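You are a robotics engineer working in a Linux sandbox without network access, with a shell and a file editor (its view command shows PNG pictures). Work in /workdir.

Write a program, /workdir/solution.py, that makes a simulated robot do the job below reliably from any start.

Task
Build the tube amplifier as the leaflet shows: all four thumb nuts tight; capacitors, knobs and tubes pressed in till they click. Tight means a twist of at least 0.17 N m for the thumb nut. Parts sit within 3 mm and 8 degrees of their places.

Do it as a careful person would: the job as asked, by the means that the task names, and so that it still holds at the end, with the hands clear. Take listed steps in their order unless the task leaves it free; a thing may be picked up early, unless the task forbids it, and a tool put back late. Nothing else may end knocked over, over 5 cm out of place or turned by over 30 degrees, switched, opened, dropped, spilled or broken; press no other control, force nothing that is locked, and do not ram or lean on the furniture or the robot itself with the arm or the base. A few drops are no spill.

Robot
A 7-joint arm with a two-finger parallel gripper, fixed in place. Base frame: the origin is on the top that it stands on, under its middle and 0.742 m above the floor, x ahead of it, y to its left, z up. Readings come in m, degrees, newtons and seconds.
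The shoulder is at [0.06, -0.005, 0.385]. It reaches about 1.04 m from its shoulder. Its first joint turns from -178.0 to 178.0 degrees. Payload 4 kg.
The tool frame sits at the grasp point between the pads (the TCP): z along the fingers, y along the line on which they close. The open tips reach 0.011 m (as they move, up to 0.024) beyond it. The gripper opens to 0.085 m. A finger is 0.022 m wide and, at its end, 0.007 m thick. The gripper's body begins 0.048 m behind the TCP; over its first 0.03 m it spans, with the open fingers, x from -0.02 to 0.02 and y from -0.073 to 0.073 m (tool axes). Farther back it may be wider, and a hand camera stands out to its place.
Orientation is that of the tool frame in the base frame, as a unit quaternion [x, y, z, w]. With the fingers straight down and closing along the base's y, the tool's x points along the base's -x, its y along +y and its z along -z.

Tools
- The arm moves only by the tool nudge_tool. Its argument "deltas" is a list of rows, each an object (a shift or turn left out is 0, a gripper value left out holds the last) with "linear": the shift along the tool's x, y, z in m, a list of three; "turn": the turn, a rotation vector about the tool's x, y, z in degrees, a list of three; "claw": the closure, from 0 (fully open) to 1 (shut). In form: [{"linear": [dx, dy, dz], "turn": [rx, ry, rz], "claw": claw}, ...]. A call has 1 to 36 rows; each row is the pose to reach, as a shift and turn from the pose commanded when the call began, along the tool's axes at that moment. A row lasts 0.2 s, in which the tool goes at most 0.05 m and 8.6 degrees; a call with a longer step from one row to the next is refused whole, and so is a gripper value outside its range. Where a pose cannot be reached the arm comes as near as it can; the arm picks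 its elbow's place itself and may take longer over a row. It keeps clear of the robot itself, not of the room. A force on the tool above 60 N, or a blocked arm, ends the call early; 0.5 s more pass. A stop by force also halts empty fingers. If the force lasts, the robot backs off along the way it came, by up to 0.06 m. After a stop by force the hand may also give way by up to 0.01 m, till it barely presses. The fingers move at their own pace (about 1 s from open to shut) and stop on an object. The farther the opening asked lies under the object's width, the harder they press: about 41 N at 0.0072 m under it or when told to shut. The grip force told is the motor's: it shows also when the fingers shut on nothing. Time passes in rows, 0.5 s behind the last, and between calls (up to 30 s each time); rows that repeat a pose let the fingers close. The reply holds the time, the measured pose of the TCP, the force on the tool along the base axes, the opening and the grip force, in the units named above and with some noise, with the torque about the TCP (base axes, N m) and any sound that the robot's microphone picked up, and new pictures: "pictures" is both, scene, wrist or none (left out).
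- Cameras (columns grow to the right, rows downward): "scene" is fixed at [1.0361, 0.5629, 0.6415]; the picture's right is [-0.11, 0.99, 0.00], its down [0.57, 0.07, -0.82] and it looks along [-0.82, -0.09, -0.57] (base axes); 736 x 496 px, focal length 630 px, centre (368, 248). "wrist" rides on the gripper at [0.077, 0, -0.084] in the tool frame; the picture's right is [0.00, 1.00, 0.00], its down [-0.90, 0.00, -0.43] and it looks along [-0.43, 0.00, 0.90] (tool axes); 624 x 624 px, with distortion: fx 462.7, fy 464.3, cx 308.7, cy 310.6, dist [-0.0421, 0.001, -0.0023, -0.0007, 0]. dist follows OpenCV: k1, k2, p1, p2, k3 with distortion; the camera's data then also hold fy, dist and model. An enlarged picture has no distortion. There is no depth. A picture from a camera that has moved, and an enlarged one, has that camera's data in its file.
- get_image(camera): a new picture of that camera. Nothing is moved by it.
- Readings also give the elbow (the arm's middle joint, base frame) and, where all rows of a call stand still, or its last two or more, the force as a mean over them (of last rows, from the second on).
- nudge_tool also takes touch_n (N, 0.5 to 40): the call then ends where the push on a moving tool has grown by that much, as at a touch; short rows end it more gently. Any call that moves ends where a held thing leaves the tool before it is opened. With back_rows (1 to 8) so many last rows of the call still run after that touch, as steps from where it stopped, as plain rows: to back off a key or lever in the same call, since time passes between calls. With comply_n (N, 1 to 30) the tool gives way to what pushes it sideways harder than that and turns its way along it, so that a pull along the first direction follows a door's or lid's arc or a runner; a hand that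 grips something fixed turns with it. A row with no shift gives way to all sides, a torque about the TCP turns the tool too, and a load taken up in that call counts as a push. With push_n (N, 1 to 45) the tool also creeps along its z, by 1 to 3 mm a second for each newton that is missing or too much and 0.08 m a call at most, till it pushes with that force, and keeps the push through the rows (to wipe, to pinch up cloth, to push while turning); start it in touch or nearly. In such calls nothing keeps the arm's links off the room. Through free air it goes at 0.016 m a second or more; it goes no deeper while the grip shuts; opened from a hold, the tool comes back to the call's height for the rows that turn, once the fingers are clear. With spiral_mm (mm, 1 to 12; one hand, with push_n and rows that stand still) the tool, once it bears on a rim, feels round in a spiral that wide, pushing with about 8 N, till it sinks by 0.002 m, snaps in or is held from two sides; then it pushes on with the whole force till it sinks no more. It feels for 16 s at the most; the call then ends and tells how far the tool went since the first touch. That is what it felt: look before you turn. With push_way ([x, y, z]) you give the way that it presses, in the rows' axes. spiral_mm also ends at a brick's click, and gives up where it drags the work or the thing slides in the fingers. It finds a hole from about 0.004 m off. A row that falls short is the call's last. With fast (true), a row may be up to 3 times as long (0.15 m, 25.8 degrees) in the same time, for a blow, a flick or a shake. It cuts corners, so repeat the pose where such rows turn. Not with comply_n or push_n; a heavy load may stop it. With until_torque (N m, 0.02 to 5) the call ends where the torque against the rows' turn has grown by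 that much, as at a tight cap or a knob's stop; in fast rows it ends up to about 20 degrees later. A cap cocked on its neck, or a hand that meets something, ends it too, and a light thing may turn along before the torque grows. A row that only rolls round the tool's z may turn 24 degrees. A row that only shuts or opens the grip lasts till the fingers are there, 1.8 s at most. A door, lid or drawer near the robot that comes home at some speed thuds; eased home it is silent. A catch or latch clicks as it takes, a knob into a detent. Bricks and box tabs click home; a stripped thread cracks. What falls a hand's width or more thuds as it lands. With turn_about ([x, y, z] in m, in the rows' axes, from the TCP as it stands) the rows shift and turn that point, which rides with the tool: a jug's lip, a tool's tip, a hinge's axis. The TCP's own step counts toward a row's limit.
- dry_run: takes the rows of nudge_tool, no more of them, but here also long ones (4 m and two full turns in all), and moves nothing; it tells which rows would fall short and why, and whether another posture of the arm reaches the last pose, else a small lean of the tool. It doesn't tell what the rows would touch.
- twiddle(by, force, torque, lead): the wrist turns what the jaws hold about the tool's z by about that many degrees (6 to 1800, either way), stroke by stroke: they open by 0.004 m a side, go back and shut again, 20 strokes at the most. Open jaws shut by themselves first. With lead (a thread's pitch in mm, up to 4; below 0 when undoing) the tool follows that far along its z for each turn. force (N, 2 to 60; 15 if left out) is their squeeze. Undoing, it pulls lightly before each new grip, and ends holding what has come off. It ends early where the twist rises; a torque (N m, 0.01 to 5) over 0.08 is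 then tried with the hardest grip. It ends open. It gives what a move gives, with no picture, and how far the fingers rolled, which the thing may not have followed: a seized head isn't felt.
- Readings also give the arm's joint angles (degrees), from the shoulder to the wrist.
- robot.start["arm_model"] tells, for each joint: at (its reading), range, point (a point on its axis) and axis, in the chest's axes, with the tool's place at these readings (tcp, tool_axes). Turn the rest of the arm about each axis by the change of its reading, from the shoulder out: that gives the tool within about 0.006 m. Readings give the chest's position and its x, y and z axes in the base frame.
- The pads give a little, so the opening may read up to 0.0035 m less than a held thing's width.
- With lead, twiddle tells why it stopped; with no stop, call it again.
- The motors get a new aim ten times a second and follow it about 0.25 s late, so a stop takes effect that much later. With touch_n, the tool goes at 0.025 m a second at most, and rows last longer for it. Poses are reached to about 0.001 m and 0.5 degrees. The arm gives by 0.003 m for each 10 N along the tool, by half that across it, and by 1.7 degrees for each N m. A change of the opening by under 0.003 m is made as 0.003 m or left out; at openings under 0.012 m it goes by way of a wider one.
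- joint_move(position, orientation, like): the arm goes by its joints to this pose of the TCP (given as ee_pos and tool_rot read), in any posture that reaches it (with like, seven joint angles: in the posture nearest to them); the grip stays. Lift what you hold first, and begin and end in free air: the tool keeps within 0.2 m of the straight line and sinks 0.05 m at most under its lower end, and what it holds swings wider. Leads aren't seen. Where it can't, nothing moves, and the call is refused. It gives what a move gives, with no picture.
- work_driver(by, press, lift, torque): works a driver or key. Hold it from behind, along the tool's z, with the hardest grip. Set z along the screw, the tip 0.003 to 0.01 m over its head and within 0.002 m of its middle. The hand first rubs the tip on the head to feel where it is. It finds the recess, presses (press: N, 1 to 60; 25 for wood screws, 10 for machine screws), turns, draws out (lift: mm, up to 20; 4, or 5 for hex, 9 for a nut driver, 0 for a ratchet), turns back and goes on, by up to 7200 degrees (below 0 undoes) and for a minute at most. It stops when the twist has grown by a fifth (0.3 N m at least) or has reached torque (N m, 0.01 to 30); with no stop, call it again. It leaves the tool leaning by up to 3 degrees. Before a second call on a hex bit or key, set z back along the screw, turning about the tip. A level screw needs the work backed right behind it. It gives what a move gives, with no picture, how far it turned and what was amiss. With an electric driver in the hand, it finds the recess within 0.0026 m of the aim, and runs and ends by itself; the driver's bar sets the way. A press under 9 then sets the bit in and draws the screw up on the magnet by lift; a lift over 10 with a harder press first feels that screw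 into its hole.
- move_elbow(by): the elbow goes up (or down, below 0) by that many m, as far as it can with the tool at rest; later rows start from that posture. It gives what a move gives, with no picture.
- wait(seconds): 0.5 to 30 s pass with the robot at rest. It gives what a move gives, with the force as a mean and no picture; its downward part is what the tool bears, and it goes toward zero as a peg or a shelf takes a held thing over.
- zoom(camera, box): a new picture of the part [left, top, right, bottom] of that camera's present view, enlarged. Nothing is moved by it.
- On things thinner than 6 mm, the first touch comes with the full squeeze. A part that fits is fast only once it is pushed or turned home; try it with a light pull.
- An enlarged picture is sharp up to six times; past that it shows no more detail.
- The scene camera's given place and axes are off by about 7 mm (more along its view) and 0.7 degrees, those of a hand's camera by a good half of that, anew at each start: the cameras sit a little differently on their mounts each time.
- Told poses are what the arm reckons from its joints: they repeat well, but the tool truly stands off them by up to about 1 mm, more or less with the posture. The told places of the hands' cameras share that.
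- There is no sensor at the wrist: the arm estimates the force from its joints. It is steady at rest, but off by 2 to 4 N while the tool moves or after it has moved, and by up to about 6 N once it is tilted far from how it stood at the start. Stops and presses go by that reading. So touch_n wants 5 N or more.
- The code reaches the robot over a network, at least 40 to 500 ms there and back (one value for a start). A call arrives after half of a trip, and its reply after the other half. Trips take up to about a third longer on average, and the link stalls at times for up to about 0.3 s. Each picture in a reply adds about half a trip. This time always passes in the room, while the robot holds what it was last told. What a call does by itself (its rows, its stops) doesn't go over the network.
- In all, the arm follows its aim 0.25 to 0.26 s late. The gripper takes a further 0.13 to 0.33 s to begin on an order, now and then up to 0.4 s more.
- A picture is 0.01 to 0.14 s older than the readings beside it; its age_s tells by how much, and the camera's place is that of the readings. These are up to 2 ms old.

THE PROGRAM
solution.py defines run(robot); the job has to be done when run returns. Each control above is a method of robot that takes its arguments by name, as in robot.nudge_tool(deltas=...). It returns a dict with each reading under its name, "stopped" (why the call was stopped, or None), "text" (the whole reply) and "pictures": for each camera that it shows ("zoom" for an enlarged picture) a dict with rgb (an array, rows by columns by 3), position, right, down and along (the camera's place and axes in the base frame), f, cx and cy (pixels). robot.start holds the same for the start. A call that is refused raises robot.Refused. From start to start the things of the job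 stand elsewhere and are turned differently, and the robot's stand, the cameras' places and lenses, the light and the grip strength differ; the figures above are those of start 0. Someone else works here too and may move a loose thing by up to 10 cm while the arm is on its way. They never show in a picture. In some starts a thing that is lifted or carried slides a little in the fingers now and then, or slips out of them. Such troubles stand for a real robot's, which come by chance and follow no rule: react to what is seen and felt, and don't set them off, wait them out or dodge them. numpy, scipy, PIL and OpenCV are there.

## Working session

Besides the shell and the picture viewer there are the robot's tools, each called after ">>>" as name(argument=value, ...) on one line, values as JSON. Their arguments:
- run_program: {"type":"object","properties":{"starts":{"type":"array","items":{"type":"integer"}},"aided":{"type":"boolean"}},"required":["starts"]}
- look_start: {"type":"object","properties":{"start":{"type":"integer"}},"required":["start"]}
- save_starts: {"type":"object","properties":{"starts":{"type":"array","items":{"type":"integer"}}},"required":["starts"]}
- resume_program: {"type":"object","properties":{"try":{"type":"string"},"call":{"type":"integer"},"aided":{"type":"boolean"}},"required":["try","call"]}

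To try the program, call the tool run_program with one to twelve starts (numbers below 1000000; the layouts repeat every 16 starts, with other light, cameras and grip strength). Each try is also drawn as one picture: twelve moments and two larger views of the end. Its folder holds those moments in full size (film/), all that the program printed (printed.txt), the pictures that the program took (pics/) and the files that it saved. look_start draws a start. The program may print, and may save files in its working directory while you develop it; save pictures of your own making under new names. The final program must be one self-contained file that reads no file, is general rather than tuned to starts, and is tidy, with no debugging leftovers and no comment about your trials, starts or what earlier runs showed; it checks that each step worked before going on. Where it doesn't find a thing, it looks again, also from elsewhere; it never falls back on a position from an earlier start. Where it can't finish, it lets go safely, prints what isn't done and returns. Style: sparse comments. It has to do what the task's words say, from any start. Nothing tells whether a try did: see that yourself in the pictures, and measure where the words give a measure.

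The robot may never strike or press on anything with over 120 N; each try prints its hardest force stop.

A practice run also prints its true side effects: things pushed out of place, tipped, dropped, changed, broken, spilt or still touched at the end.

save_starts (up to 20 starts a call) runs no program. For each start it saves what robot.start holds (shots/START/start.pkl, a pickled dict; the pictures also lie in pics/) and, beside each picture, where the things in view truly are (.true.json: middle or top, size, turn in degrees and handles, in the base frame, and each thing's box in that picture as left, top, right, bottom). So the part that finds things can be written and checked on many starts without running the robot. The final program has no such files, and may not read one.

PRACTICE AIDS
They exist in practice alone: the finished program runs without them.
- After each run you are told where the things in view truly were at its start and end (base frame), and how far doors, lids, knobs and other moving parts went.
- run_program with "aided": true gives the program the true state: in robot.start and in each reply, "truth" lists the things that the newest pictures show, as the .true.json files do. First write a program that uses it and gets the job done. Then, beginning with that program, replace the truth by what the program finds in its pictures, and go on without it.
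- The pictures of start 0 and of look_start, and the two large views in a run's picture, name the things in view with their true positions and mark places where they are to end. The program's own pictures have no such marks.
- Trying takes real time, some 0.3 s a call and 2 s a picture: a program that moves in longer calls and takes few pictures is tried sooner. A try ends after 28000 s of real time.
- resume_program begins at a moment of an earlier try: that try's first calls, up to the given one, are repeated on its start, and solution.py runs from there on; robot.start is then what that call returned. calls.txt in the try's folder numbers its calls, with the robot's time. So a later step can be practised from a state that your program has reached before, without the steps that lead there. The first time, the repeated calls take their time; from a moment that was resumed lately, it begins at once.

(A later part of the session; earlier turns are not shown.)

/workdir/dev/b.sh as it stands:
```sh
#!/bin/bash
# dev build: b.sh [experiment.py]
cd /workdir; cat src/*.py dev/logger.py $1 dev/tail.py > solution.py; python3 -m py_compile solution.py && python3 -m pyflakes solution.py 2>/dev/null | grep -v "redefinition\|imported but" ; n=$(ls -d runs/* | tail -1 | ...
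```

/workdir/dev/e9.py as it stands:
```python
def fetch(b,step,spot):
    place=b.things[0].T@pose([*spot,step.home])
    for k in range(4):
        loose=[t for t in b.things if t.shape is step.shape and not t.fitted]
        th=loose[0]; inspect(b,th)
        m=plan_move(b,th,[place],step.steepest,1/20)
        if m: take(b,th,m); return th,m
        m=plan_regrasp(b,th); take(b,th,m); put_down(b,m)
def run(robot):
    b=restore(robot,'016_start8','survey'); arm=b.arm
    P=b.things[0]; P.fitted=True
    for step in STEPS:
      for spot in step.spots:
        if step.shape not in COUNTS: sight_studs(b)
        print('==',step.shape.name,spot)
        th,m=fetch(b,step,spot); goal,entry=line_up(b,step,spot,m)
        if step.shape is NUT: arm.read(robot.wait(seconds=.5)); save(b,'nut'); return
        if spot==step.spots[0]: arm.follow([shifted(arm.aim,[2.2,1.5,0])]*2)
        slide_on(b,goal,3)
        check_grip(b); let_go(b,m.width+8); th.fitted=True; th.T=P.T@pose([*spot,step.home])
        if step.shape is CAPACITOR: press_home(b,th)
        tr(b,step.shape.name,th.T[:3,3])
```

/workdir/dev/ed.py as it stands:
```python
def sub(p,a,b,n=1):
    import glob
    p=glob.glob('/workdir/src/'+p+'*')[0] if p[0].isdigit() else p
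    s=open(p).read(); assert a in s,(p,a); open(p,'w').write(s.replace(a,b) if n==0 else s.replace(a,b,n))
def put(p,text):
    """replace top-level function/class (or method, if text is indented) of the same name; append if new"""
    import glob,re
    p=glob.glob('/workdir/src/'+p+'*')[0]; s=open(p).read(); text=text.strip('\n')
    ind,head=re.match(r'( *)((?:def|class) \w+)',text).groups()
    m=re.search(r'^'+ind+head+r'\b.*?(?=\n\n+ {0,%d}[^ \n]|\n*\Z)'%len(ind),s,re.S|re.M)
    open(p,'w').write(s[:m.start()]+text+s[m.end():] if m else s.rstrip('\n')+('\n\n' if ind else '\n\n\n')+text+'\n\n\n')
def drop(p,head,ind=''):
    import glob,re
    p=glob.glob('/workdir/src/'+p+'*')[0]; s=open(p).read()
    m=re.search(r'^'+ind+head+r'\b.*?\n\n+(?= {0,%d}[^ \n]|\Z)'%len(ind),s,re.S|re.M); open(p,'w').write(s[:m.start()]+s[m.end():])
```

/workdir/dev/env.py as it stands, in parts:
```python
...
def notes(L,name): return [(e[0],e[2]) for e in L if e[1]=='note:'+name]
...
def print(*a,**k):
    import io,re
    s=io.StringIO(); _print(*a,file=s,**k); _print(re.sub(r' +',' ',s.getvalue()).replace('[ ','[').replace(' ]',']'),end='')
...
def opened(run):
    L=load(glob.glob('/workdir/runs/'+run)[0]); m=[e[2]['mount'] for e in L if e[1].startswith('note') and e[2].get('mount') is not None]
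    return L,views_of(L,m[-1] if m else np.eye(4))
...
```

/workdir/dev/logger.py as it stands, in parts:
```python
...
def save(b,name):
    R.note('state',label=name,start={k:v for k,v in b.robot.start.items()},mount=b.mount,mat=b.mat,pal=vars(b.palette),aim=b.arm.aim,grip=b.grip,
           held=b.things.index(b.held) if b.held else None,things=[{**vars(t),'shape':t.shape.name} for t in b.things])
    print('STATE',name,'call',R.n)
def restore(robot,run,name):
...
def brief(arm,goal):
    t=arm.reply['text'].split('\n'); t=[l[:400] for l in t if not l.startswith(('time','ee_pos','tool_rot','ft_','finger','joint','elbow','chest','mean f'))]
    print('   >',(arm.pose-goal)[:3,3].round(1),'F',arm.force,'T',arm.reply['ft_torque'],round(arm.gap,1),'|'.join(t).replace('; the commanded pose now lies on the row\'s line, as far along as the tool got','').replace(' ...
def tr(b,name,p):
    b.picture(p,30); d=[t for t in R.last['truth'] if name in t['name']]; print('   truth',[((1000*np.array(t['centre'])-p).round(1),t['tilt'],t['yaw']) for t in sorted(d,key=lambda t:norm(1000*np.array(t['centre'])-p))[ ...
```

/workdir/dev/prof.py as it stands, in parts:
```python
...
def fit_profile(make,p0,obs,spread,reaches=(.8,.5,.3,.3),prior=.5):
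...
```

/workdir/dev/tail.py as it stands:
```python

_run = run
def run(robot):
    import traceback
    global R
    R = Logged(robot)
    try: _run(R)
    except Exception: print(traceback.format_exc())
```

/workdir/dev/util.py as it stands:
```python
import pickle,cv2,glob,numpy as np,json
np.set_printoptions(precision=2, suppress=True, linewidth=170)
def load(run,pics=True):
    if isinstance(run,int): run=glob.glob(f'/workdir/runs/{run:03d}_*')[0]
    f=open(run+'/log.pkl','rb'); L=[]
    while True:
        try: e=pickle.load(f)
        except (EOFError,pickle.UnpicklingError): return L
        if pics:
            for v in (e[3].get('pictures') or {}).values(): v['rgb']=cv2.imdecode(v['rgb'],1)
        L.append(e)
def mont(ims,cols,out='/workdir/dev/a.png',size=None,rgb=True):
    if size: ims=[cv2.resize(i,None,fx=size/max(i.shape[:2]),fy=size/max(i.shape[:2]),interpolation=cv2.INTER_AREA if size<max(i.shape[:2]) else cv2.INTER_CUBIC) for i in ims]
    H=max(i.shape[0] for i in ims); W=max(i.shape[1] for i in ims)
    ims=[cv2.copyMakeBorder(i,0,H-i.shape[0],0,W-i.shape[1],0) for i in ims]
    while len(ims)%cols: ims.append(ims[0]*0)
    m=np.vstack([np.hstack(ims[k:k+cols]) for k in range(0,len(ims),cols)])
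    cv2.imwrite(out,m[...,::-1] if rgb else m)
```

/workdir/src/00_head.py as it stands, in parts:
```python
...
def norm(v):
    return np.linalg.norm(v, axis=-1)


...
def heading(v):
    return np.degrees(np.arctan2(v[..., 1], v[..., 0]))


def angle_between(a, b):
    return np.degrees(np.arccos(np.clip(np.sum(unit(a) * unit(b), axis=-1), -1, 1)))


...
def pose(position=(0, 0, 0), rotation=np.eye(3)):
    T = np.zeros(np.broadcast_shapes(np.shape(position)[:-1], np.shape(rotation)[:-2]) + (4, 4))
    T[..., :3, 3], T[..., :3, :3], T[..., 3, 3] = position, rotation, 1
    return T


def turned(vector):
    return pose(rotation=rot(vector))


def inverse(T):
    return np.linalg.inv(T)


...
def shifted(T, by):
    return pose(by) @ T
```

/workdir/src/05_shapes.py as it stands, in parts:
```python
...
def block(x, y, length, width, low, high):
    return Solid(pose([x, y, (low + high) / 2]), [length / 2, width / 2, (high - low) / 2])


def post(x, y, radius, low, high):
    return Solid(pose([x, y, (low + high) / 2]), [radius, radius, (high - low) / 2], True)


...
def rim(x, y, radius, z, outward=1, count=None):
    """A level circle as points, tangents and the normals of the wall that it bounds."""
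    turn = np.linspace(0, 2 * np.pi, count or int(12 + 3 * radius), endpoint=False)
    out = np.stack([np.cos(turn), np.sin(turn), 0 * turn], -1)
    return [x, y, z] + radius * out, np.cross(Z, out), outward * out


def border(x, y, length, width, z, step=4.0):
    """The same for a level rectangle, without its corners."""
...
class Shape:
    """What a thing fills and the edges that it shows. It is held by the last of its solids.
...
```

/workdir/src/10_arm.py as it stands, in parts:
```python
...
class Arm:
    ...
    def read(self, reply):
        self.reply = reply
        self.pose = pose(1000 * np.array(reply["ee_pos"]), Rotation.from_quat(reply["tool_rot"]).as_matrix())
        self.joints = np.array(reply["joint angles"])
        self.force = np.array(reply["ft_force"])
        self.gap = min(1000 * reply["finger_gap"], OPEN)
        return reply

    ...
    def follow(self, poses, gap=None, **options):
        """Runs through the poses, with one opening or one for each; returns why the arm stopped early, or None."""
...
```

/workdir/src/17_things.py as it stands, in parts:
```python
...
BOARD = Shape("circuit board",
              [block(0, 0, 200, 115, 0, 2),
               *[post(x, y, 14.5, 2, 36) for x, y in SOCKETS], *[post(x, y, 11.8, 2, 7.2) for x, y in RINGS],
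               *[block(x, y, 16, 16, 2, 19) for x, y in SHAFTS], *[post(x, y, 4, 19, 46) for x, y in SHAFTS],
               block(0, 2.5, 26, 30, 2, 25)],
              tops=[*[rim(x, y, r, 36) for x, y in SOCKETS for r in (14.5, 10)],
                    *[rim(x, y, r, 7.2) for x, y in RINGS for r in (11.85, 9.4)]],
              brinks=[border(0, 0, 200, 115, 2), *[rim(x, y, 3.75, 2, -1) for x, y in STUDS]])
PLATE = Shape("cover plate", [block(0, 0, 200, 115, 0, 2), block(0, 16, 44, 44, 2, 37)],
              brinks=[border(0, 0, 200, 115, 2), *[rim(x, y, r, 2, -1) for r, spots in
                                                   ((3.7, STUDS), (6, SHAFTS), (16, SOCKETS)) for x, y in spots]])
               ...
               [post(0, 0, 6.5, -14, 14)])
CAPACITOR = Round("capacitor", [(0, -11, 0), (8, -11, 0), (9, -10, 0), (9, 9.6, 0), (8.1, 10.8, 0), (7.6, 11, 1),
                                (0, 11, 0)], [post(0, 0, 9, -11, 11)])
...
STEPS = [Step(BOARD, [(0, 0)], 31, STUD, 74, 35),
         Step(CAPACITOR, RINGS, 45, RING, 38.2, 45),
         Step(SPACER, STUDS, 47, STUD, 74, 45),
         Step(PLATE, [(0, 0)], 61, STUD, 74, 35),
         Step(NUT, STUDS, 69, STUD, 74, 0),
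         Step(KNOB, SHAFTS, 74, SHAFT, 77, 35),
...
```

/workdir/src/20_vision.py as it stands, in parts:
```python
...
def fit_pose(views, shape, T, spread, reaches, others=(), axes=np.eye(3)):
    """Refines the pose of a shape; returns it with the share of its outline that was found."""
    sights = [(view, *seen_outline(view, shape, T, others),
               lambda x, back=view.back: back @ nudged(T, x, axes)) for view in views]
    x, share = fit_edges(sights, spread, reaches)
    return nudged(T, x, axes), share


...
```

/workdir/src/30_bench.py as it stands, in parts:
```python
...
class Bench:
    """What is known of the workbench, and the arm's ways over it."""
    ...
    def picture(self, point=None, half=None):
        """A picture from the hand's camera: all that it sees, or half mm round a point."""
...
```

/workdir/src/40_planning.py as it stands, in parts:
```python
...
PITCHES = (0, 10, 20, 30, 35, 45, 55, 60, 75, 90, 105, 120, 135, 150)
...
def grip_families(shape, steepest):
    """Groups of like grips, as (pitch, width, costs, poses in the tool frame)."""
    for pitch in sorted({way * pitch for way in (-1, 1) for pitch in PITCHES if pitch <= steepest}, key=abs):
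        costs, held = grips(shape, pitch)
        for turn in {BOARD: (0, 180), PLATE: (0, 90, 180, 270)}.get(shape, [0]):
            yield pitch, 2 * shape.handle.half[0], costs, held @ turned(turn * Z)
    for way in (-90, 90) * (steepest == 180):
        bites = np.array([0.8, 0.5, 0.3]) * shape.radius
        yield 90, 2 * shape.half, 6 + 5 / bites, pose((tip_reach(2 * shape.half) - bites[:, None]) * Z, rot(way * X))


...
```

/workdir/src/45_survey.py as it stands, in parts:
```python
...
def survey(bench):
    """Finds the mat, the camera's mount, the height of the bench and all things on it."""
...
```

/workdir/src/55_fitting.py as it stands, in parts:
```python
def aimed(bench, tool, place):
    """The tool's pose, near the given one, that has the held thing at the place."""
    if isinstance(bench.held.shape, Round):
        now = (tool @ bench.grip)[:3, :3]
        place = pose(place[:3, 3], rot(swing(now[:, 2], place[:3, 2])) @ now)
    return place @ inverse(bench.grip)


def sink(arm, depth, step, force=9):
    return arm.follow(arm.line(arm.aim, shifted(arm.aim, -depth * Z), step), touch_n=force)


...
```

View /workdir/dev/a.png

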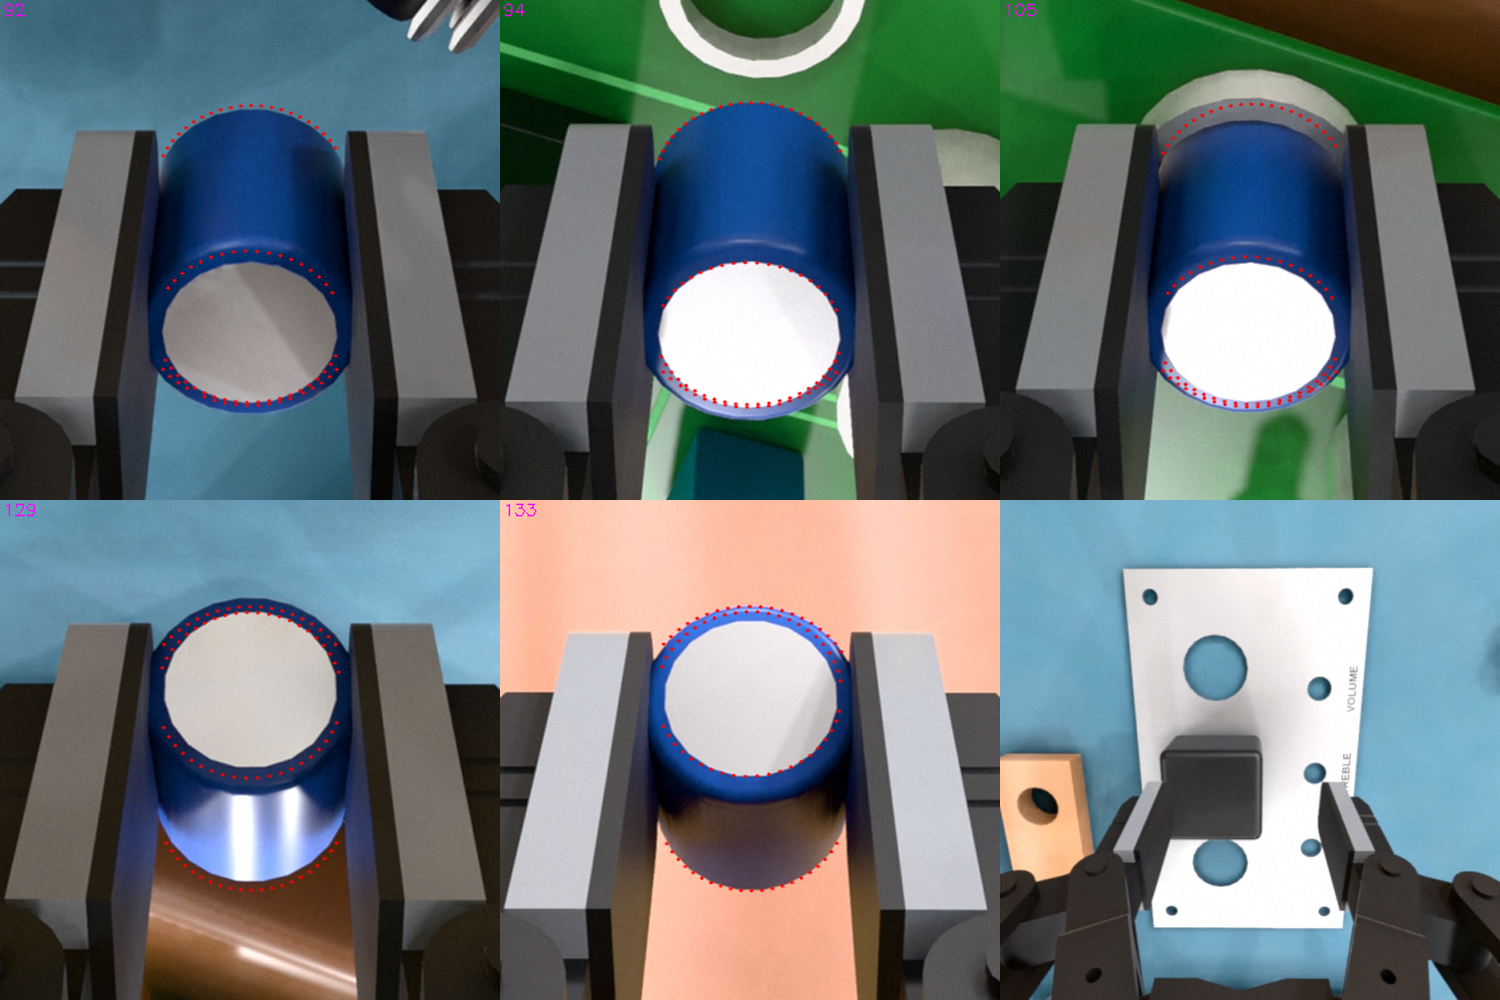

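```bash
cd /workdir; cat > dev/t.py <<'E'
from prof import *
obs=[]
for run in ('016_start8','016_start14','017_*'):
    L,V=opened(run)
    for n,k in notes(L,'grip'):
        if k['shape']=='capacitor' and [e for e in L if e[0]==n-2 and e[1]=='nudge_tool' and e[2]['deltas'][0].get('claw')==1]: v=V[n]; obs.append((v,v.tool@k['grip'],v.tool[:3,:3]))
class Fine(Round):
    def outline(s,eye,step=.6): return super().outline(eye,step)
make=lambda p: Fine('s',[(0,-11,0),(p[0],-11,0),(9,p[1],0),(9,p[2],0),(p[3],p[4],0),(p[5],11,1),(0,11,0)],[post(0,0,3,-12,0)])
p,Ts=fit_profile(make,[8,-10,9.8,8.2,10.8,7.0],obs,[1,.5,1,1,5,1],prior=.1)
for o,T in zip(obs,Ts): print((inverse(o[0].tool)@(T-o[1]))[:3,3],angle_between(o[0].tool[:3,2],-T[:3,2]).round(1),end=' | ')
print()
# slabs: heights of each edge group relative to the mat
for run in ('016_start8','016_start14','014_start8','014_start14'):
    L,V=opened(run); st=notes(L,'state')[0][1]; N=notes(L,'state')[0][0]
    for t,S in ((st['things'][1],BOARD),(st['things'][2],PLATE)):
        views=[v for n,v in V.items() if n<N and norm(v.eye-t['T'][:3,3])<(330 if S is BOARD else 520)]
        groups={'border':([],S.brinks[:1]),'holes':([],S.brinks[1:])}
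        if S is BOARD: groups.update(sock=(S.tops[:4],[]),ring=(S.tops[4:],[]))
        for g,(a,c) in groups.items():
            T,sh=fit_pose(views,Shape('',S.solids,a,c),t['T'],[2,2,3,0,0,1],[2,1.5,1,.7]); print(S.name[:3],g,(T-t['T'])[2,3].round(2),round(sh,2),end=' | ')
    print()
E
python3 dev/t.py
```

```text
[8. -10.01 9.82 8.41 10.62 7.] 0.022
[8.03 -10.01 9.83 8.45 10.59 7.] 0.021
[8.03 -10.01 9.83 8.47 10.58 7.] 0.02
[8.01 -10.01 9.83 8.49 10.56 7.] 0.02
[-0.53 0.06 0.01] 0.3 | [-0.27 0.03 0.11] 60.5 | [0.53 0.07 0.09] 0.1 | [-0.36 -0.01 0.26] 88.6 | [0.09 0.06 -0.85] 0.2 | [0.89 0.05 -0.12] 58.7 | [1.24 -0.03 1.28] 18.3 | 
cir border -0.3 0.94 | cir holes 0.53 0.97 | cir sock 0.1 0.91 | cir ring 0.36 0.88 | cov border 1.64 0.99 | cov holes 1.99 0.91 | 
cir border -0.26 0.95 | cir holes 0.11 0.97 | cir sock 0.11 1.0 | cir ring 0.32 1.0 | cov border 0.19 0.84 | cov holes 0.3 0.85 | 
cir border -0.28 0.96 | cir holes 0.59 0.97 | cir sock 0.2 0.95 | cir ring 0.54 0.93 | cov border 1.92 0.99 | cov holes 2.29 0.91 | 
cir border -0.13 0.93 | cir holes 0.24 0.93 | cir sock 0.19 0.96 | cir ring 0.27 1.0 | cov border 0.61 0.9 | cov holes 0.54 0.92 | 
```

```bash
cd /workdir; python3 - <<'E'
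exec(open('dev/ed.py').read())
sub('17','(9, 9.6, 0), (8.1, 10.8, 0), (7.6, 11, 1)','(9, 9.8, 0), (8.5, 10.6, 0), (7, 11, 1)')
sub('17','for r in (11.85, 9.4)]','for r in (11.85, 9.4)]'); sub('17','rim(x, y, r, 7.2)','rim(x, y, r, 7.4)'); sub('17','rim(x, y, 3.75, 2, -1)','rim(x, y, 3.75, 2.3, -1)')
sub('17','RING, 38.2','RING, 38.4'); sub('17','STUDS, 47,','STUDS, 47.4,')
sub('17','''[block(0, 0, 200, 115, 0, 2), block(0, 16, 44, 44, 2, 37)],
              brinks=[border(0, 0, 200, 115, 2), *[rim(x, y, r, 2, -1)''','''[block(0, 0, 200, 115, 0, 3), block(0, 16, 44, 44, 3, 37)],
              brinks=[border(0, 0, 200, 115, 3), *[rim(x, y, r, 3, -1)''')
sub('17','[(0, 0)], 61,','[(0, 0)], 61.4,'); sub('17','STUDS, 69,','STUDS, 70.4,')
sub('40','''    for pitch in sorted({way * pitch for way in (-1, 1) for pitch in PITCHES if pitch <= steepest}, key=abs):
''','''    handle = shape.handle
    for pitch in sorted({way * pitch for way in (-1, 1) for pitch in PITCHES if pitch <= steepest}, key=abs):
''')
sub('40','yield pitch, 2 * shape.handle.half[0], costs, held @ turned(turn * Z)','yield pitch, 2 * handle.half[0], costs, held @ handle.T @ turned(turn * Z) @ inverse(handle.T)')
sub('dev/e9.py',"        if spot==step.spots[0]: arm.follow([shifted(arm.aim,[2.2,1.5,0])]*2)\n","")
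sub('dev/e9.py',"b=restore(robot,'016_start8','survey'); arm=b.arm","b=Bench(robot); arm=b.arm; survey(b); save(b,'survey')")
sub('dev/e9.py',"        print('==',step","        if step.shape is PLATE: arm.read(robot.wait(seconds=.5)); save(b,'plate')\n        print('==',step")
E
dev/b.sh dev/e9.py
```

```text
(no output)
```

>>> run_program(starts=[8,14], aided=true)

```text
start 8: the program ran to its end; ended at 538 s after 323 calls; force stops 0; side effects: va nut2 is still touched; picture: runs/018_start8/film.png
truly, at the start (base frame, m): amplifier plinth middle [0.452, 0.296, 0.045], turned 2.0 degrees; circuit board middle [0.19, 0.357, 0.031], turned 2.0 degrees; cover plate middle [0.721, 0.32, 0.027], turned 2.0 degrees; brass spacer middle [0.12, 0.219, 0.022], turned 2.0 degrees; brass spacer middle [0.169, 0.221, 0.022], turned 2.0 degrees; brass spacer middle [0.286, 0.133, 0.013], turned 38.0 degrees; brass spacer middle [0.415, 0.084, 0.013], turned -24.0 degrees; capacitor middle [0.313, 0.402, 0.017], turned -129.0 degrees; capacitor middle [0.478, 0.427, 0.019], turned 2.0 degrees; thumb nut middle [0.613, 0.166, 0.014], turned 86.0 degrees; thumb nut middle [0.681, 0.136, 0.005], turned -155.0 degrees; thumb nut middle [0.664, 0.069, 0.005], turned -126.0 degrees; thumb nut middle [0.792, 0.182, 0.014], turned -71.0 degrees; amplifier tube middle [0.534, 0.434, 0.022], turned -75.0 degrees; amplifier tube middle [0.786, 0.566, 0.013], turned 39.0 degrees; control knob middle [0.434, 0.17, 0.017], turned 107.0 degrees
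truly, at the end (base frame, m): amplifier plinth middle [0.452, 0.296, 0.045], turned 2.0 degrees; circuit board middle [0.453, 0.296, 0.062], turned 2.0 degrees; cover plate middle [0.453, 0.296, 0.088], turned 3.0 degrees; brass spacer middle [0.363, 0.338, 0.056], turned -16.0 degrees; brass spacer middle [0.543, 0.253, 0.056], turned 2.0 degrees; capacitor middle [0.43, 0.338, 0.053], turned -135.0 degrees; capacitor middle [0.472, 0.34, 0.053], turned 78.0 degrees; thumb nut middle [0.613, 0.166, 0.014], turned 86.0 degrees; thumb nut middle [0.681, 0.136, 0.005], turned -155.0 degrees; thumb nut middle [0.362, 0.338, 0.09], turned -83.0 degrees; thumb nut middle [0.792, 0.182, 0.014], turned -71.0 degrees; amplifier tube middle [0.534, 0.434, 0.022], turned -75.0 degrees; amplifier tube middle [0.786, 0.566, 0.013], turned 39.0 degrees; control knob middle [0.435, 0.17, 0.017], turned 107.0 degrees; control knob middle [0.382, 0.128, 0.008], turned 165.0 degrees; control knob middle [0.333, 0.129, 0.01], turned -66.0 degrees

start 14: the program ran to its end; ended at 309 s after 135 calls; force stops 0; side effects: none; picture: runs/018_start14/film.png
truly, at the start (base frame, m): amplifier plinth middle [0.366, 0.422, 0.043], turned -167.0 degrees; circuit board middle [0.077, 0.424, 0.029], turned 12.0 degrees; cover plate middle [0.607, 0.482, 0.025], turned 12.0 degrees; brass spacer middle [0.033, 0.276, 0.02], turned 12.0 degrees; brass spacer middle [0.082, 0.286, 0.02], turned 12.0 degrees; brass spacer middle [0.376, 0.249, 0.011], turned 31.0 degrees; brass spacer middle [0.334, 0.215, 0.011], turned -10.0 degrees; capacitor middle [0.315, 0.53, 0.015], turned 109.0 degrees; capacitor middle [0.348, 0.544, 0.017], turned 12.0 degrees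; thumb nut middle [0.572, 0.301, 0.009], turned -100.0 degrees; thumb nut middle [0.591, 0.372, 0.012], turned 12.0 degrees; thumb nut middle [0.682, 0.323, 0.009], turned -122.0 degrees; thumb nut middle [0.621, 0.297, 0.003], turned 94.0 degrees; amplifier tube middle [0.403, 0.566, 0.019], turned -112.0 degrees; amplifier tube middle [0.558, 0.625, 0.019], turned -171.0 degrees; control knob middle [0.441, 0.226, 0.006], turned 140.0 degrees
truly, at the end (base frame, m): amplifier plinth middle [0.366, 0.422, 0.043], turned -167.0 degrees; circuit board middle [0.367, 0.422, 0.06], turned 13.0 degrees; cover plate middle [0.607, 0.482, 0.025], turned 12.0 degrees; brass spacer middle [0.033, 0.276, 0.02], turned 12.0 degrees; brass spacer middle [0.082, 0.286, 0.02], turned 12.0 degrees; brass spacer middle [0.334, 0.215, 0.011], turned -10.0 degrees; capacitor middle [0.607, 0.2, 0.006], turned 71.0 degrees; capacitor middle [0.378, 0.468, 0.051], turned 69.0 degrees; thumb nut middle [0.572, 0.301, 0.009], turned -101.0 degrees; thumb nut middle [0.591, 0.372, 0.012], turned 12.0 degrees; thumb nut middle [0.682, 0.323, 0.009], turned -122.0 degrees; thumb nut middle [0.621, 0.297, 0.003], turned 94.0 degrees; amplifier tube middle [0.405, 0.566, 0.019], turned -34.0 degrees; amplifier tube middle [0.558, 0.623, 0.019], turned -94.0 degrees; control knob middle [0.441, 0.226, 0.006], turned 140.0 degrees; control knob middle [0.17, 0.208, 0.01], turned 137.0 degrees
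```

```bash
cd /workdir; for f in runs/018_*/out.txt; do grep -A9 "== capac" $f | grep "grip\|take\|inspect"; grep -c "tool went" $f; sed -n '/STATE plate/,$p' $f;  tail -1 $f; done
```

```text
inspect capacitor 0.78 [29.7 119.5 10.7] t0 h-12.4 up 1.83 ERR[-0.3 0.9 -0.4]
 take 0 1.5 0.95 [0.05 -0.28]  lag [-0.1 0.4 0.2] gap 18.0 33.8 [1.1 -0.8 -0.2]
 grip 1.0 [-0. -0.1 -0.2] [0.2 0. 0.] ERR[-0.2 0.4 -0.1]
 grip 0.98 [0.1 0. -0.2] [-0. 0. -0.] ERR[-0.2 1.1 0.3]
 grip 0.89 [-1.1 0. 1.] [-0.1 -1.4 -0.] ERR[-0.2 -0.3 -0.8]
inspect capacitor 0.58 [-6.1 112.5 9.4] t88 h-83.9 up -1.02 ERR[0.3 1.5 0.3]
 take -90 1.8 0.9 [-0.74 -0.14]  lag [0.5 -0.6 0.2] gap 17.6 33.7 [-0.2 -1.5 1.8]
 grip 1.0 [0.1 -0.1 0.6] [0. 2.2 0.1] ERR[-0.6 1. -0.1]
 grip 1.0 [-1.6 0. -0.6] [0. -1.2 0.1] ERR[-0.4 0.6 0.3]
inspect capacitor 0.79 [160.6 -290. -0.6] t90 h136.3 up 0.81 ERR[0.4 1.1 -0.7]
 take 30 10.9 0.08 [0.52 -0.23] Traceback (most recent call last):
1

inspect capacitor 0.75 [30.4 120. 11.1] t0 h-1.9 up 1.83 ERR[0.3 0.1 -0.]
 take 0 1.5 0.98 [-0.1 -0.15]  lag [0. 0.3 -0.4] gap 17.9 35.6 [-0.4 0.6 -0.8]
 grip 1.0 [0. 0.1 -0.2] [-0.1 -0.2 -0.] ERR[0.5 0.2 0.]
 grip 0.99 [0.1 0. -0.2] [-0.1 -0. -0.] ERR[0.2 0.6 0.4]
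 grip 0.92 [-1.5 -0.1 1.4] [0.5 -2. 0.] ERR[0.9 -1.6 -1.3]
inspect capacitor 0.76 [-135.1 101.3 8.8] t89 h140.0 up 1.02 ERR[0.4 0.9 -0.3]
 take -60 6.1 0.95 [-0.16 -0.26]  lag [0. -0.8 -0.9] gap 17.7 35.4 [0. -0.3 -0.7]
 grip 1.0 [0.2 0.1 -0.4] [0.1 -0.8 0.2] ERR[0.7 0.6 -0.3]
 JOINTS [-4. 81. -0. 129. 0. -90. 0.]  grip 1.0 [-0.1 0. 0.2] [-0. 0.2 -0.] ERR[0.2 -0.7 0.4]
inspect capacitor 0.64 [140.1 -349.9 2.2] t0 h-1.9 up 1.83 ERR[0.4 -1. 0.1]
 take 0 1.4 0.99 [0.05 -0.01]  lag [0.2 -0.3 -0.1] gap 17.7 36.1 [1. 0.1 -0.3]
 grip 1.0 [-0.3 0.1 0.1] [-0.1 -0.2 -0.] ERR[0.1 -1. -0.2]
 grip 1.0 [0.1 0. -0.2] [0. 0.1 0.] ERR[0.8 -0.1 0.6]
1
STATE plate call 277
== cover plate (0, 0)
inspect cover plate 0.98 [270.5 4.8 0.] t0 h0.1
 take -10 1.2 0.95 [-0.68 -0.06]  lag [-0.2 -0.7 -0.6] gap 46.0 35.7 [1.9 -0.9 0.1]
 grip 1.0 [-0.1 -0. -0.5] [0.2 -0. 0.1] ERR[-0. -0.6 0.1] -0.1
 grip 1.0 [-0. -0. 0.1] [-0. 0. -0.] ERR[0.8 -0.1 0.6] 0.4
 lag [0.4 -0.7 0.4]  > [0.6 0.3 0.6] F [-0.4 0.9 -3.5] T [0.0, -0.14, 0.07] 46.0 stopped in row 13: touch
 grip 0.96 [0. -0. -0.] [-0.1 -0. -0.] ERR[0.3 -0.2 -0.] -0.6
 truth [(array([-0.1, 0.6, 18.7]), 0, 3.0)]
== thumb nut (-88, 46)
inspect thumb nut 0.67 [204.8 -244.9 -3.4] t0 h-1.9 up 1.0 ERR[0.6 -0.9 -0.6]
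 take 0 1.9 0.93 [-0.11 0.42]  lag [0.2 0. 0.3] gap 24.7 35.6 [1.5 0.4 0.2]
 grip 0.82 [0.1 0.1 -0.5] [-0.1 -0.7 -0.] ERR[0.5 -0.2 0.]
 grip 0.85 [0.3 0. -0.4] [0.1 0.3 -0.] ERR[0.7 0.9 0.3]
 mark 0.85 [-0.14 0.26]
 lag [0.3 0.3 0.4] STATE nut call 323
 lag [0.3 0.3 0.4] STATE nut call 323
```

```bash
cd /workdir
cat > dev/e10.py <<'E'
def run(robot):
    b=restore(robot,'018_start8','nut'); arm=b.arm; P=b.things[0]; seat=P.T@pose([-88,46,70.4])
    goal=aimed(b,arm.aim,seat); print(b.grip[:3,3],arm.joints)
    sink(arm,16,.6,7); brief(arm,goal); tr(b,'nut',seat[:3,3])
    for k in range(4):
        arm.read(robot.twiddle(by=(360,720,1800,1800)[k],lead=1,torque=.25)); print(arm.reply['time'],arm.joints); brief(arm,goal); tr(b,'nut',seat[:3,3])
E
dev/b.sh dev/e10.py
```

```text
(no output)
```

>>> resume_program(try="018_start8", call=323, aided=true)

```text
start 8: the program ran to its end; ended at 725 s after 10 calls; force stops 0; side effects: none; picture: runs/019_start8/film.png
truly, at the start (base frame, m): amplifier plinth middle [0.452, 0.296, 0.045], turned 2.0 degrees; circuit board middle [0.19, 0.357, 0.031], turned 2.0 degrees; cover plate middle [0.721, 0.32, 0.027], turned 2.0 degrees; brass spacer middle [0.12, 0.219, 0.022], turned 2.0 degrees; brass spacer middle [0.169, 0.221, 0.022], turned 2.0 degrees; brass spacer middle [0.286, 0.133, 0.013], turned 38.0 degrees; brass spacer middle [0.415, 0.084, 0.013], turned -24.0 degrees; capacitor middle [0.313, 0.402, 0.017], turned -129.0 degrees; capacitor middle [0.478, 0.427, 0.019], turned 2.0 degrees; thumb nut middle [0.613, 0.166, 0.014], turned 86.0 degrees; thumb nut middle [0.681, 0.136, 0.005], turned -155.0 degrees; thumb nut middle [0.664, 0.069, 0.005], turned -126.0 degrees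; thumb nut middle [0.792, 0.182, 0.014], turned -71.0 degrees; amplifier tube middle [0.534, 0.434, 0.022], turned -75.0 degrees; amplifier tube middle [0.786, 0.566, 0.013], turned 39.0 degrees; control knob middle [0.434, 0.17, 0.017], turned 107.0 degrees
truly, at the end (base frame, m): amplifier plinth middle [0.452, 0.295, 0.045], turned 2.0 degrees; circuit board middle [0.453, 0.296, 0.062], turned 2.0 degrees; cover plate middle [0.453, 0.296, 0.088], turned 3.0 degrees; brass spacer middle [0.367, 0.246, 0.056], turned 52.0 degrees; brass spacer middle [0.543, 0.253, 0.056], turned 2.0 degrees; thumb nut middle [0.613, 0.166, 0.014], turned 86.0 degrees; thumb nut middle [0.681, 0.136, 0.005], turned -155.0 degrees; thumb nut middle [0.362, 0.338, 0.079], turned -95.0 degrees; thumb nut middle [0.792, 0.182, 0.014], turned -71.0 degrees; amplifier tube middle [0.534, 0.434, 0.022], turned -75.0 degrees; amplifier tube middle [0.786, 0.566, 0.013], turned 39.0 degrees; control knob middle [0.435, 0.17, 0.017], turned 107.0 degrees; control knob middle [0.382, 0.128, 0.008], turned 165.0 degrees; control knob middle [0.333, 0.131, 0.008], turned -67.0 degrees; project board middle [0.452, 0.306, 0.01], turned 2.0 degrees; amplifier leaflet middle [0.443, 0.571, 0.132], turned 2.0 degrees
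```

```bash
cd /workdir; cat runs/019_*/out.txt; cat > dev/aft.py <<'E'
from env import *
L,V=opened(sys.argv[1]); N=[n for n,_ in notes(L,sys.argv[2])]; N=eval('N['+(sys.argv[3] if len(sys.argv)>3 else ':')+']')
print(N); mont([V[n].rgb for n in N],min(len(N),5),size=380)
E
python3 dev/aft.py '019_*' after
```

```text
[0.49 0.08 20.04] [41. 44.5 -10.5 105. 14.2 31.5 -8.7]
 > [0. -0.2 6.4] F [2.2 -0.9 -1.1] T [0.05, 0.29, 0.02] 24.4 stopped in row 15: touch
 truth [(array([-1.5, -0. , 6.7]), 0, -83.0)]
564.5 [71.3 48.8 36. 106.5 -44.5 39.5 -136.5]
 > [0. -0.3 5.9] F [-0.2 0.7 -1.3] T [0.0, 0.09, 0.01] 37.2 strokes: 3
 truth [(array([-1.5, -0. , 5.7]), 0, -85.0)]
624.2 [72.1 49.6 37.4 106.1 -45.4 40.5 -136.7]
 > [0.3 0.5 4.6] F [1.8 0.8 -1.6] T [-0.13, 0.27, -0.03] 36.9 strokes: 5
 truth [(array([-1.5, -0. , 2.7]), 0, -90.0)]
684.3 [76.8 52.3 45. 106.4 -52.3 44.3 -161.5]
 > [0.5 0.6 4.1] F [0.7 0.4 -1.4] T [-0.06, 0.09, -0.07] 35.9 strokes: 5
 truth [(array([-1.5, -0. , 0.7]), 0, -123.0)]
724.8 [63.2 46.2 22.8 105.9 -29.5 33.8 -89.7]
 > [0.3 -0.2 4.1] F [1.7 0.7 -0.8] T [-0.24, 0.22, -0.09] 36.4 strokes: 4|stopped: the twist at the wrist rose to the torque asked for
 truth [(array([-1.5, -0. , 0.7]), 0, -95.0)]
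[325, 327, 329, 331, 333]
```

View /workdir/dev/a.png

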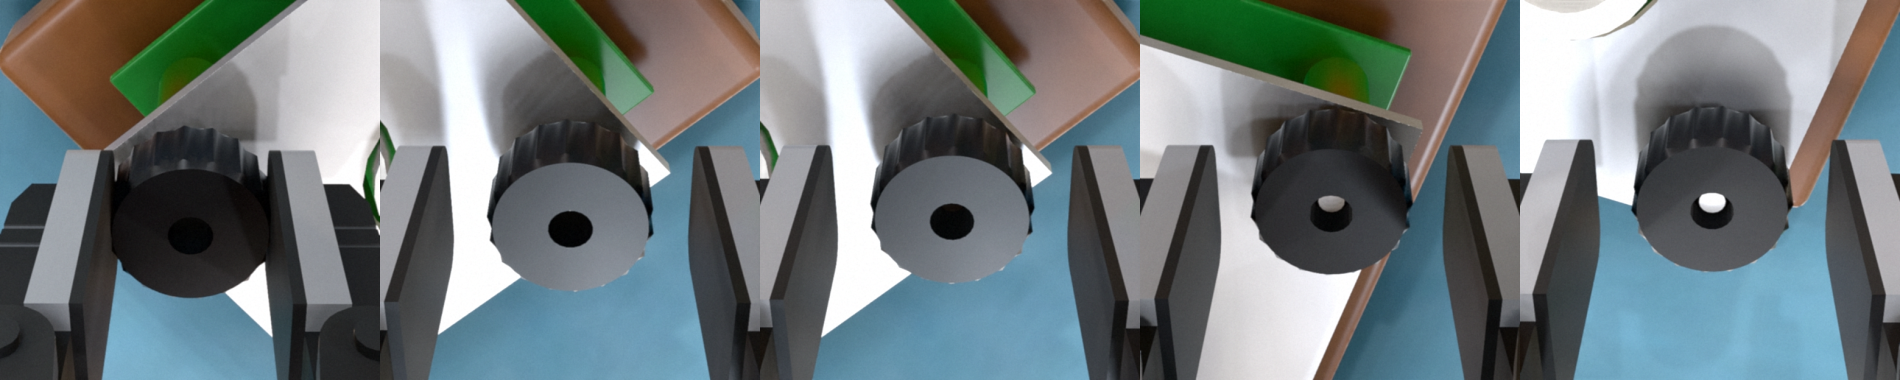

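```bash
cd /workdir; tail -3 runs/019_start8/calls.txt | cut -c1-150; cat > dev/e10.py <<'E'
def run(robot):
    b=restore(robot,'018_start8','nut'); arm=b.arm; P=b.things[0]; seat=P.T@pose([-88,46,70.4]); b.held=None
    arm.aim=arm.pose
    def yaw():
        b.picture(seat[:3,3],30); d=[t for t in R.last['truth'] if 'nut' in t['name']]; return sorted(d,key=lambda t:norm(1000*np.array(t['centre'])-seat[:3,3]))[0]['yaw']
    arm.follow([shifted(arm.aim,-3*Z)]*2)
    for way in (1,-1,1):
        for k in range(3):
            arm.follow([arm.aim@turned(way*a*Z) for a in (2,4,6)]); print('free',way,arm.reply['ft_torque'][2],round(heading(arm.pose[:3,0]),1))
    arm.follow([arm.aim],0); print(arm.reply['ft_torque'][2],yaw(),arm.gap)
    for way,n in ((1,14),(-1,12)):
      for k in range(n):
        arm.follow([arm.aim@turned(way*a*Z) for a in (2,4,6)]); print(way,arm.reply['ft_torque'][2],round(heading(arm.pose[:3,0]),1),arm.reply.get('heard',''),round(arm.gap,1),yaw())
E
dev/b.sh dev/e10.py
```

```text
331 684.4 s zoom
332 724.8 s twiddle
333 724.9 s zoom
```

>>> resume_program(try="019_start8", call=332, aided=true)

```text
start 8: the program ran to its end; ended at 774 s after 64 calls; force stops 0; side effects: va nut2 is still touched; picture: runs/020_start8/film.png
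truly, at the start (base frame, m): amplifier plinth middle [0.452, 0.296, 0.045], turned 2.0 degrees; circuit board middle [0.19, 0.357, 0.031], turned 2.0 degrees; cover plate middle [0.721, 0.32, 0.027], turned 2.0 degrees; brass spacer middle [0.12, 0.219, 0.022], turned 2.0 degrees; brass spacer middle [0.169, 0.221, 0.022], turned 2.0 degrees; brass spacer middle [0.286, 0.133, 0.013], turned 38.0 degrees; brass spacer middle [0.415, 0.084, 0.013], turned -24.0 degrees; capacitor middle [0.313, 0.402, 0.017], turned -129.0 degrees; capacitor middle [0.478, 0.427, 0.019], turned 2.0 degrees; thumb nut middle [0.613, 0.166, 0.014], turned 86.0 degrees; thumb nut middle [0.681, 0.136, 0.005], turned -155.0 degrees; thumb nut middle [0.664, 0.069, 0.005], turned -126.0 degrees; thumb nut middle [0.792, 0.182, 0.014], turned -71.0 degrees; amplifier tube middle [0.534, 0.434, 0.022], turned -75.0 degrees; amplifier tube middle [0.786, 0.566, 0.013], turned 39.0 degrees; control knob middle [0.434, 0.17, 0.017], turned 107.0 degrees
truly, at the end (base frame, m): amplifier plinth middle [0.452, 0.295, 0.045], turned 2.0 degrees; circuit board middle [0.453, 0.296, 0.062], turned 2.0 degrees; cover plate middle [0.453, 0.296, 0.088], turned 3.0 degrees; brass spacer middle [0.367, 0.246, 0.056], turned 52.0 degrees; brass spacer middle [0.543, 0.253, 0.056], turned 2.0 degrees; thumb nut middle [0.613, 0.166, 0.014], turned 86.0 degrees; thumb nut middle [0.681, 0.136, 0.005], turned -155.0 degrees; thumb nut middle [0.362, 0.338, 0.079], turned -65.0 degrees; thumb nut middle [0.792, 0.182, 0.014], turned -71.0 degrees; amplifier tube middle [0.534, 0.434, 0.022], turned -75.0 degrees; amplifier tube middle [0.786, 0.566, 0.013], turned 39.0 degrees; control knob middle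 [0.435, 0.17, 0.017], turned 107.0 degrees; control knob middle [0.382, 0.128, 0.008], turned 165.0 degrees; control knob middle [0.333, 0.131, 0.008], turned -67.0 degrees; project board middle [0.452, 0.306, 0.01], turned 2.0 degrees; amplifier leaflet middle [0.443, 0.571, 0.132], turned 2.0 degrees
```

```bash
cd /workdir; cat runs/020_*/out.txt
```

```text
free 1 -0.14 -73.7
free 1 -0.07 -79.5
free 1 0.0 -85.7
free -1 -0.1 -79.4
free -1 -0.03 -73.6
free -1 -0.07 -67.8
free 1 -0.1 -73.7
free 1 0.01 -79.7
free 1 -0.11 -85.7
-0.08 -95.0 24.7
1 -0.15 -91.6 23.9 -95.0
1 0.27 -97.0 23.9 -96.0
1 0.43 -102.9 23.9 -100.0
1 0.39 -109.0 24.4 -104.0
1 0.34 -114.9 24.7 -104.0
1 0.27 -121.1 24.7 -104.0
1 0.09 -127.2 24.7 -104.0
1 0.0 -133.3 24.4 -104.0
1 0.14 -139.3 23.9 -104.0
1 0.43 -144.8 24.4 -104.0
1 0.25 -151.2 24.7 -105.0
1 0.25 -157.0 24.7 -105.0
1 0.2 -163.2 24.7 -105.0
1 -0.05 -169.2 24.4 -105.0
-1 -0.55 -164.3 24.7 -105.0
-1 -0.4 -158.3 24.7 -105.0
-1 -0.22 -152.0 24.7 -105.0
-1 -0.16 -145.7 24.4 -104.0
-1 -0.32 -140.4 23.7 -104.0
-1 -0.57 -134.5 23.9 -102.0
-1 -0.36 -128.2 23.9 -96.0
-1 -0.23 -122.3 23.9 -90.0
-1 -0.29 -116.0 23.9 -83.0
-1 -0.19 -109.8 23.9 -77.0
-1 -0.09 -104.0 23.9 -71.0
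-1 -0.17 -97.7 23.9 -65.0
```

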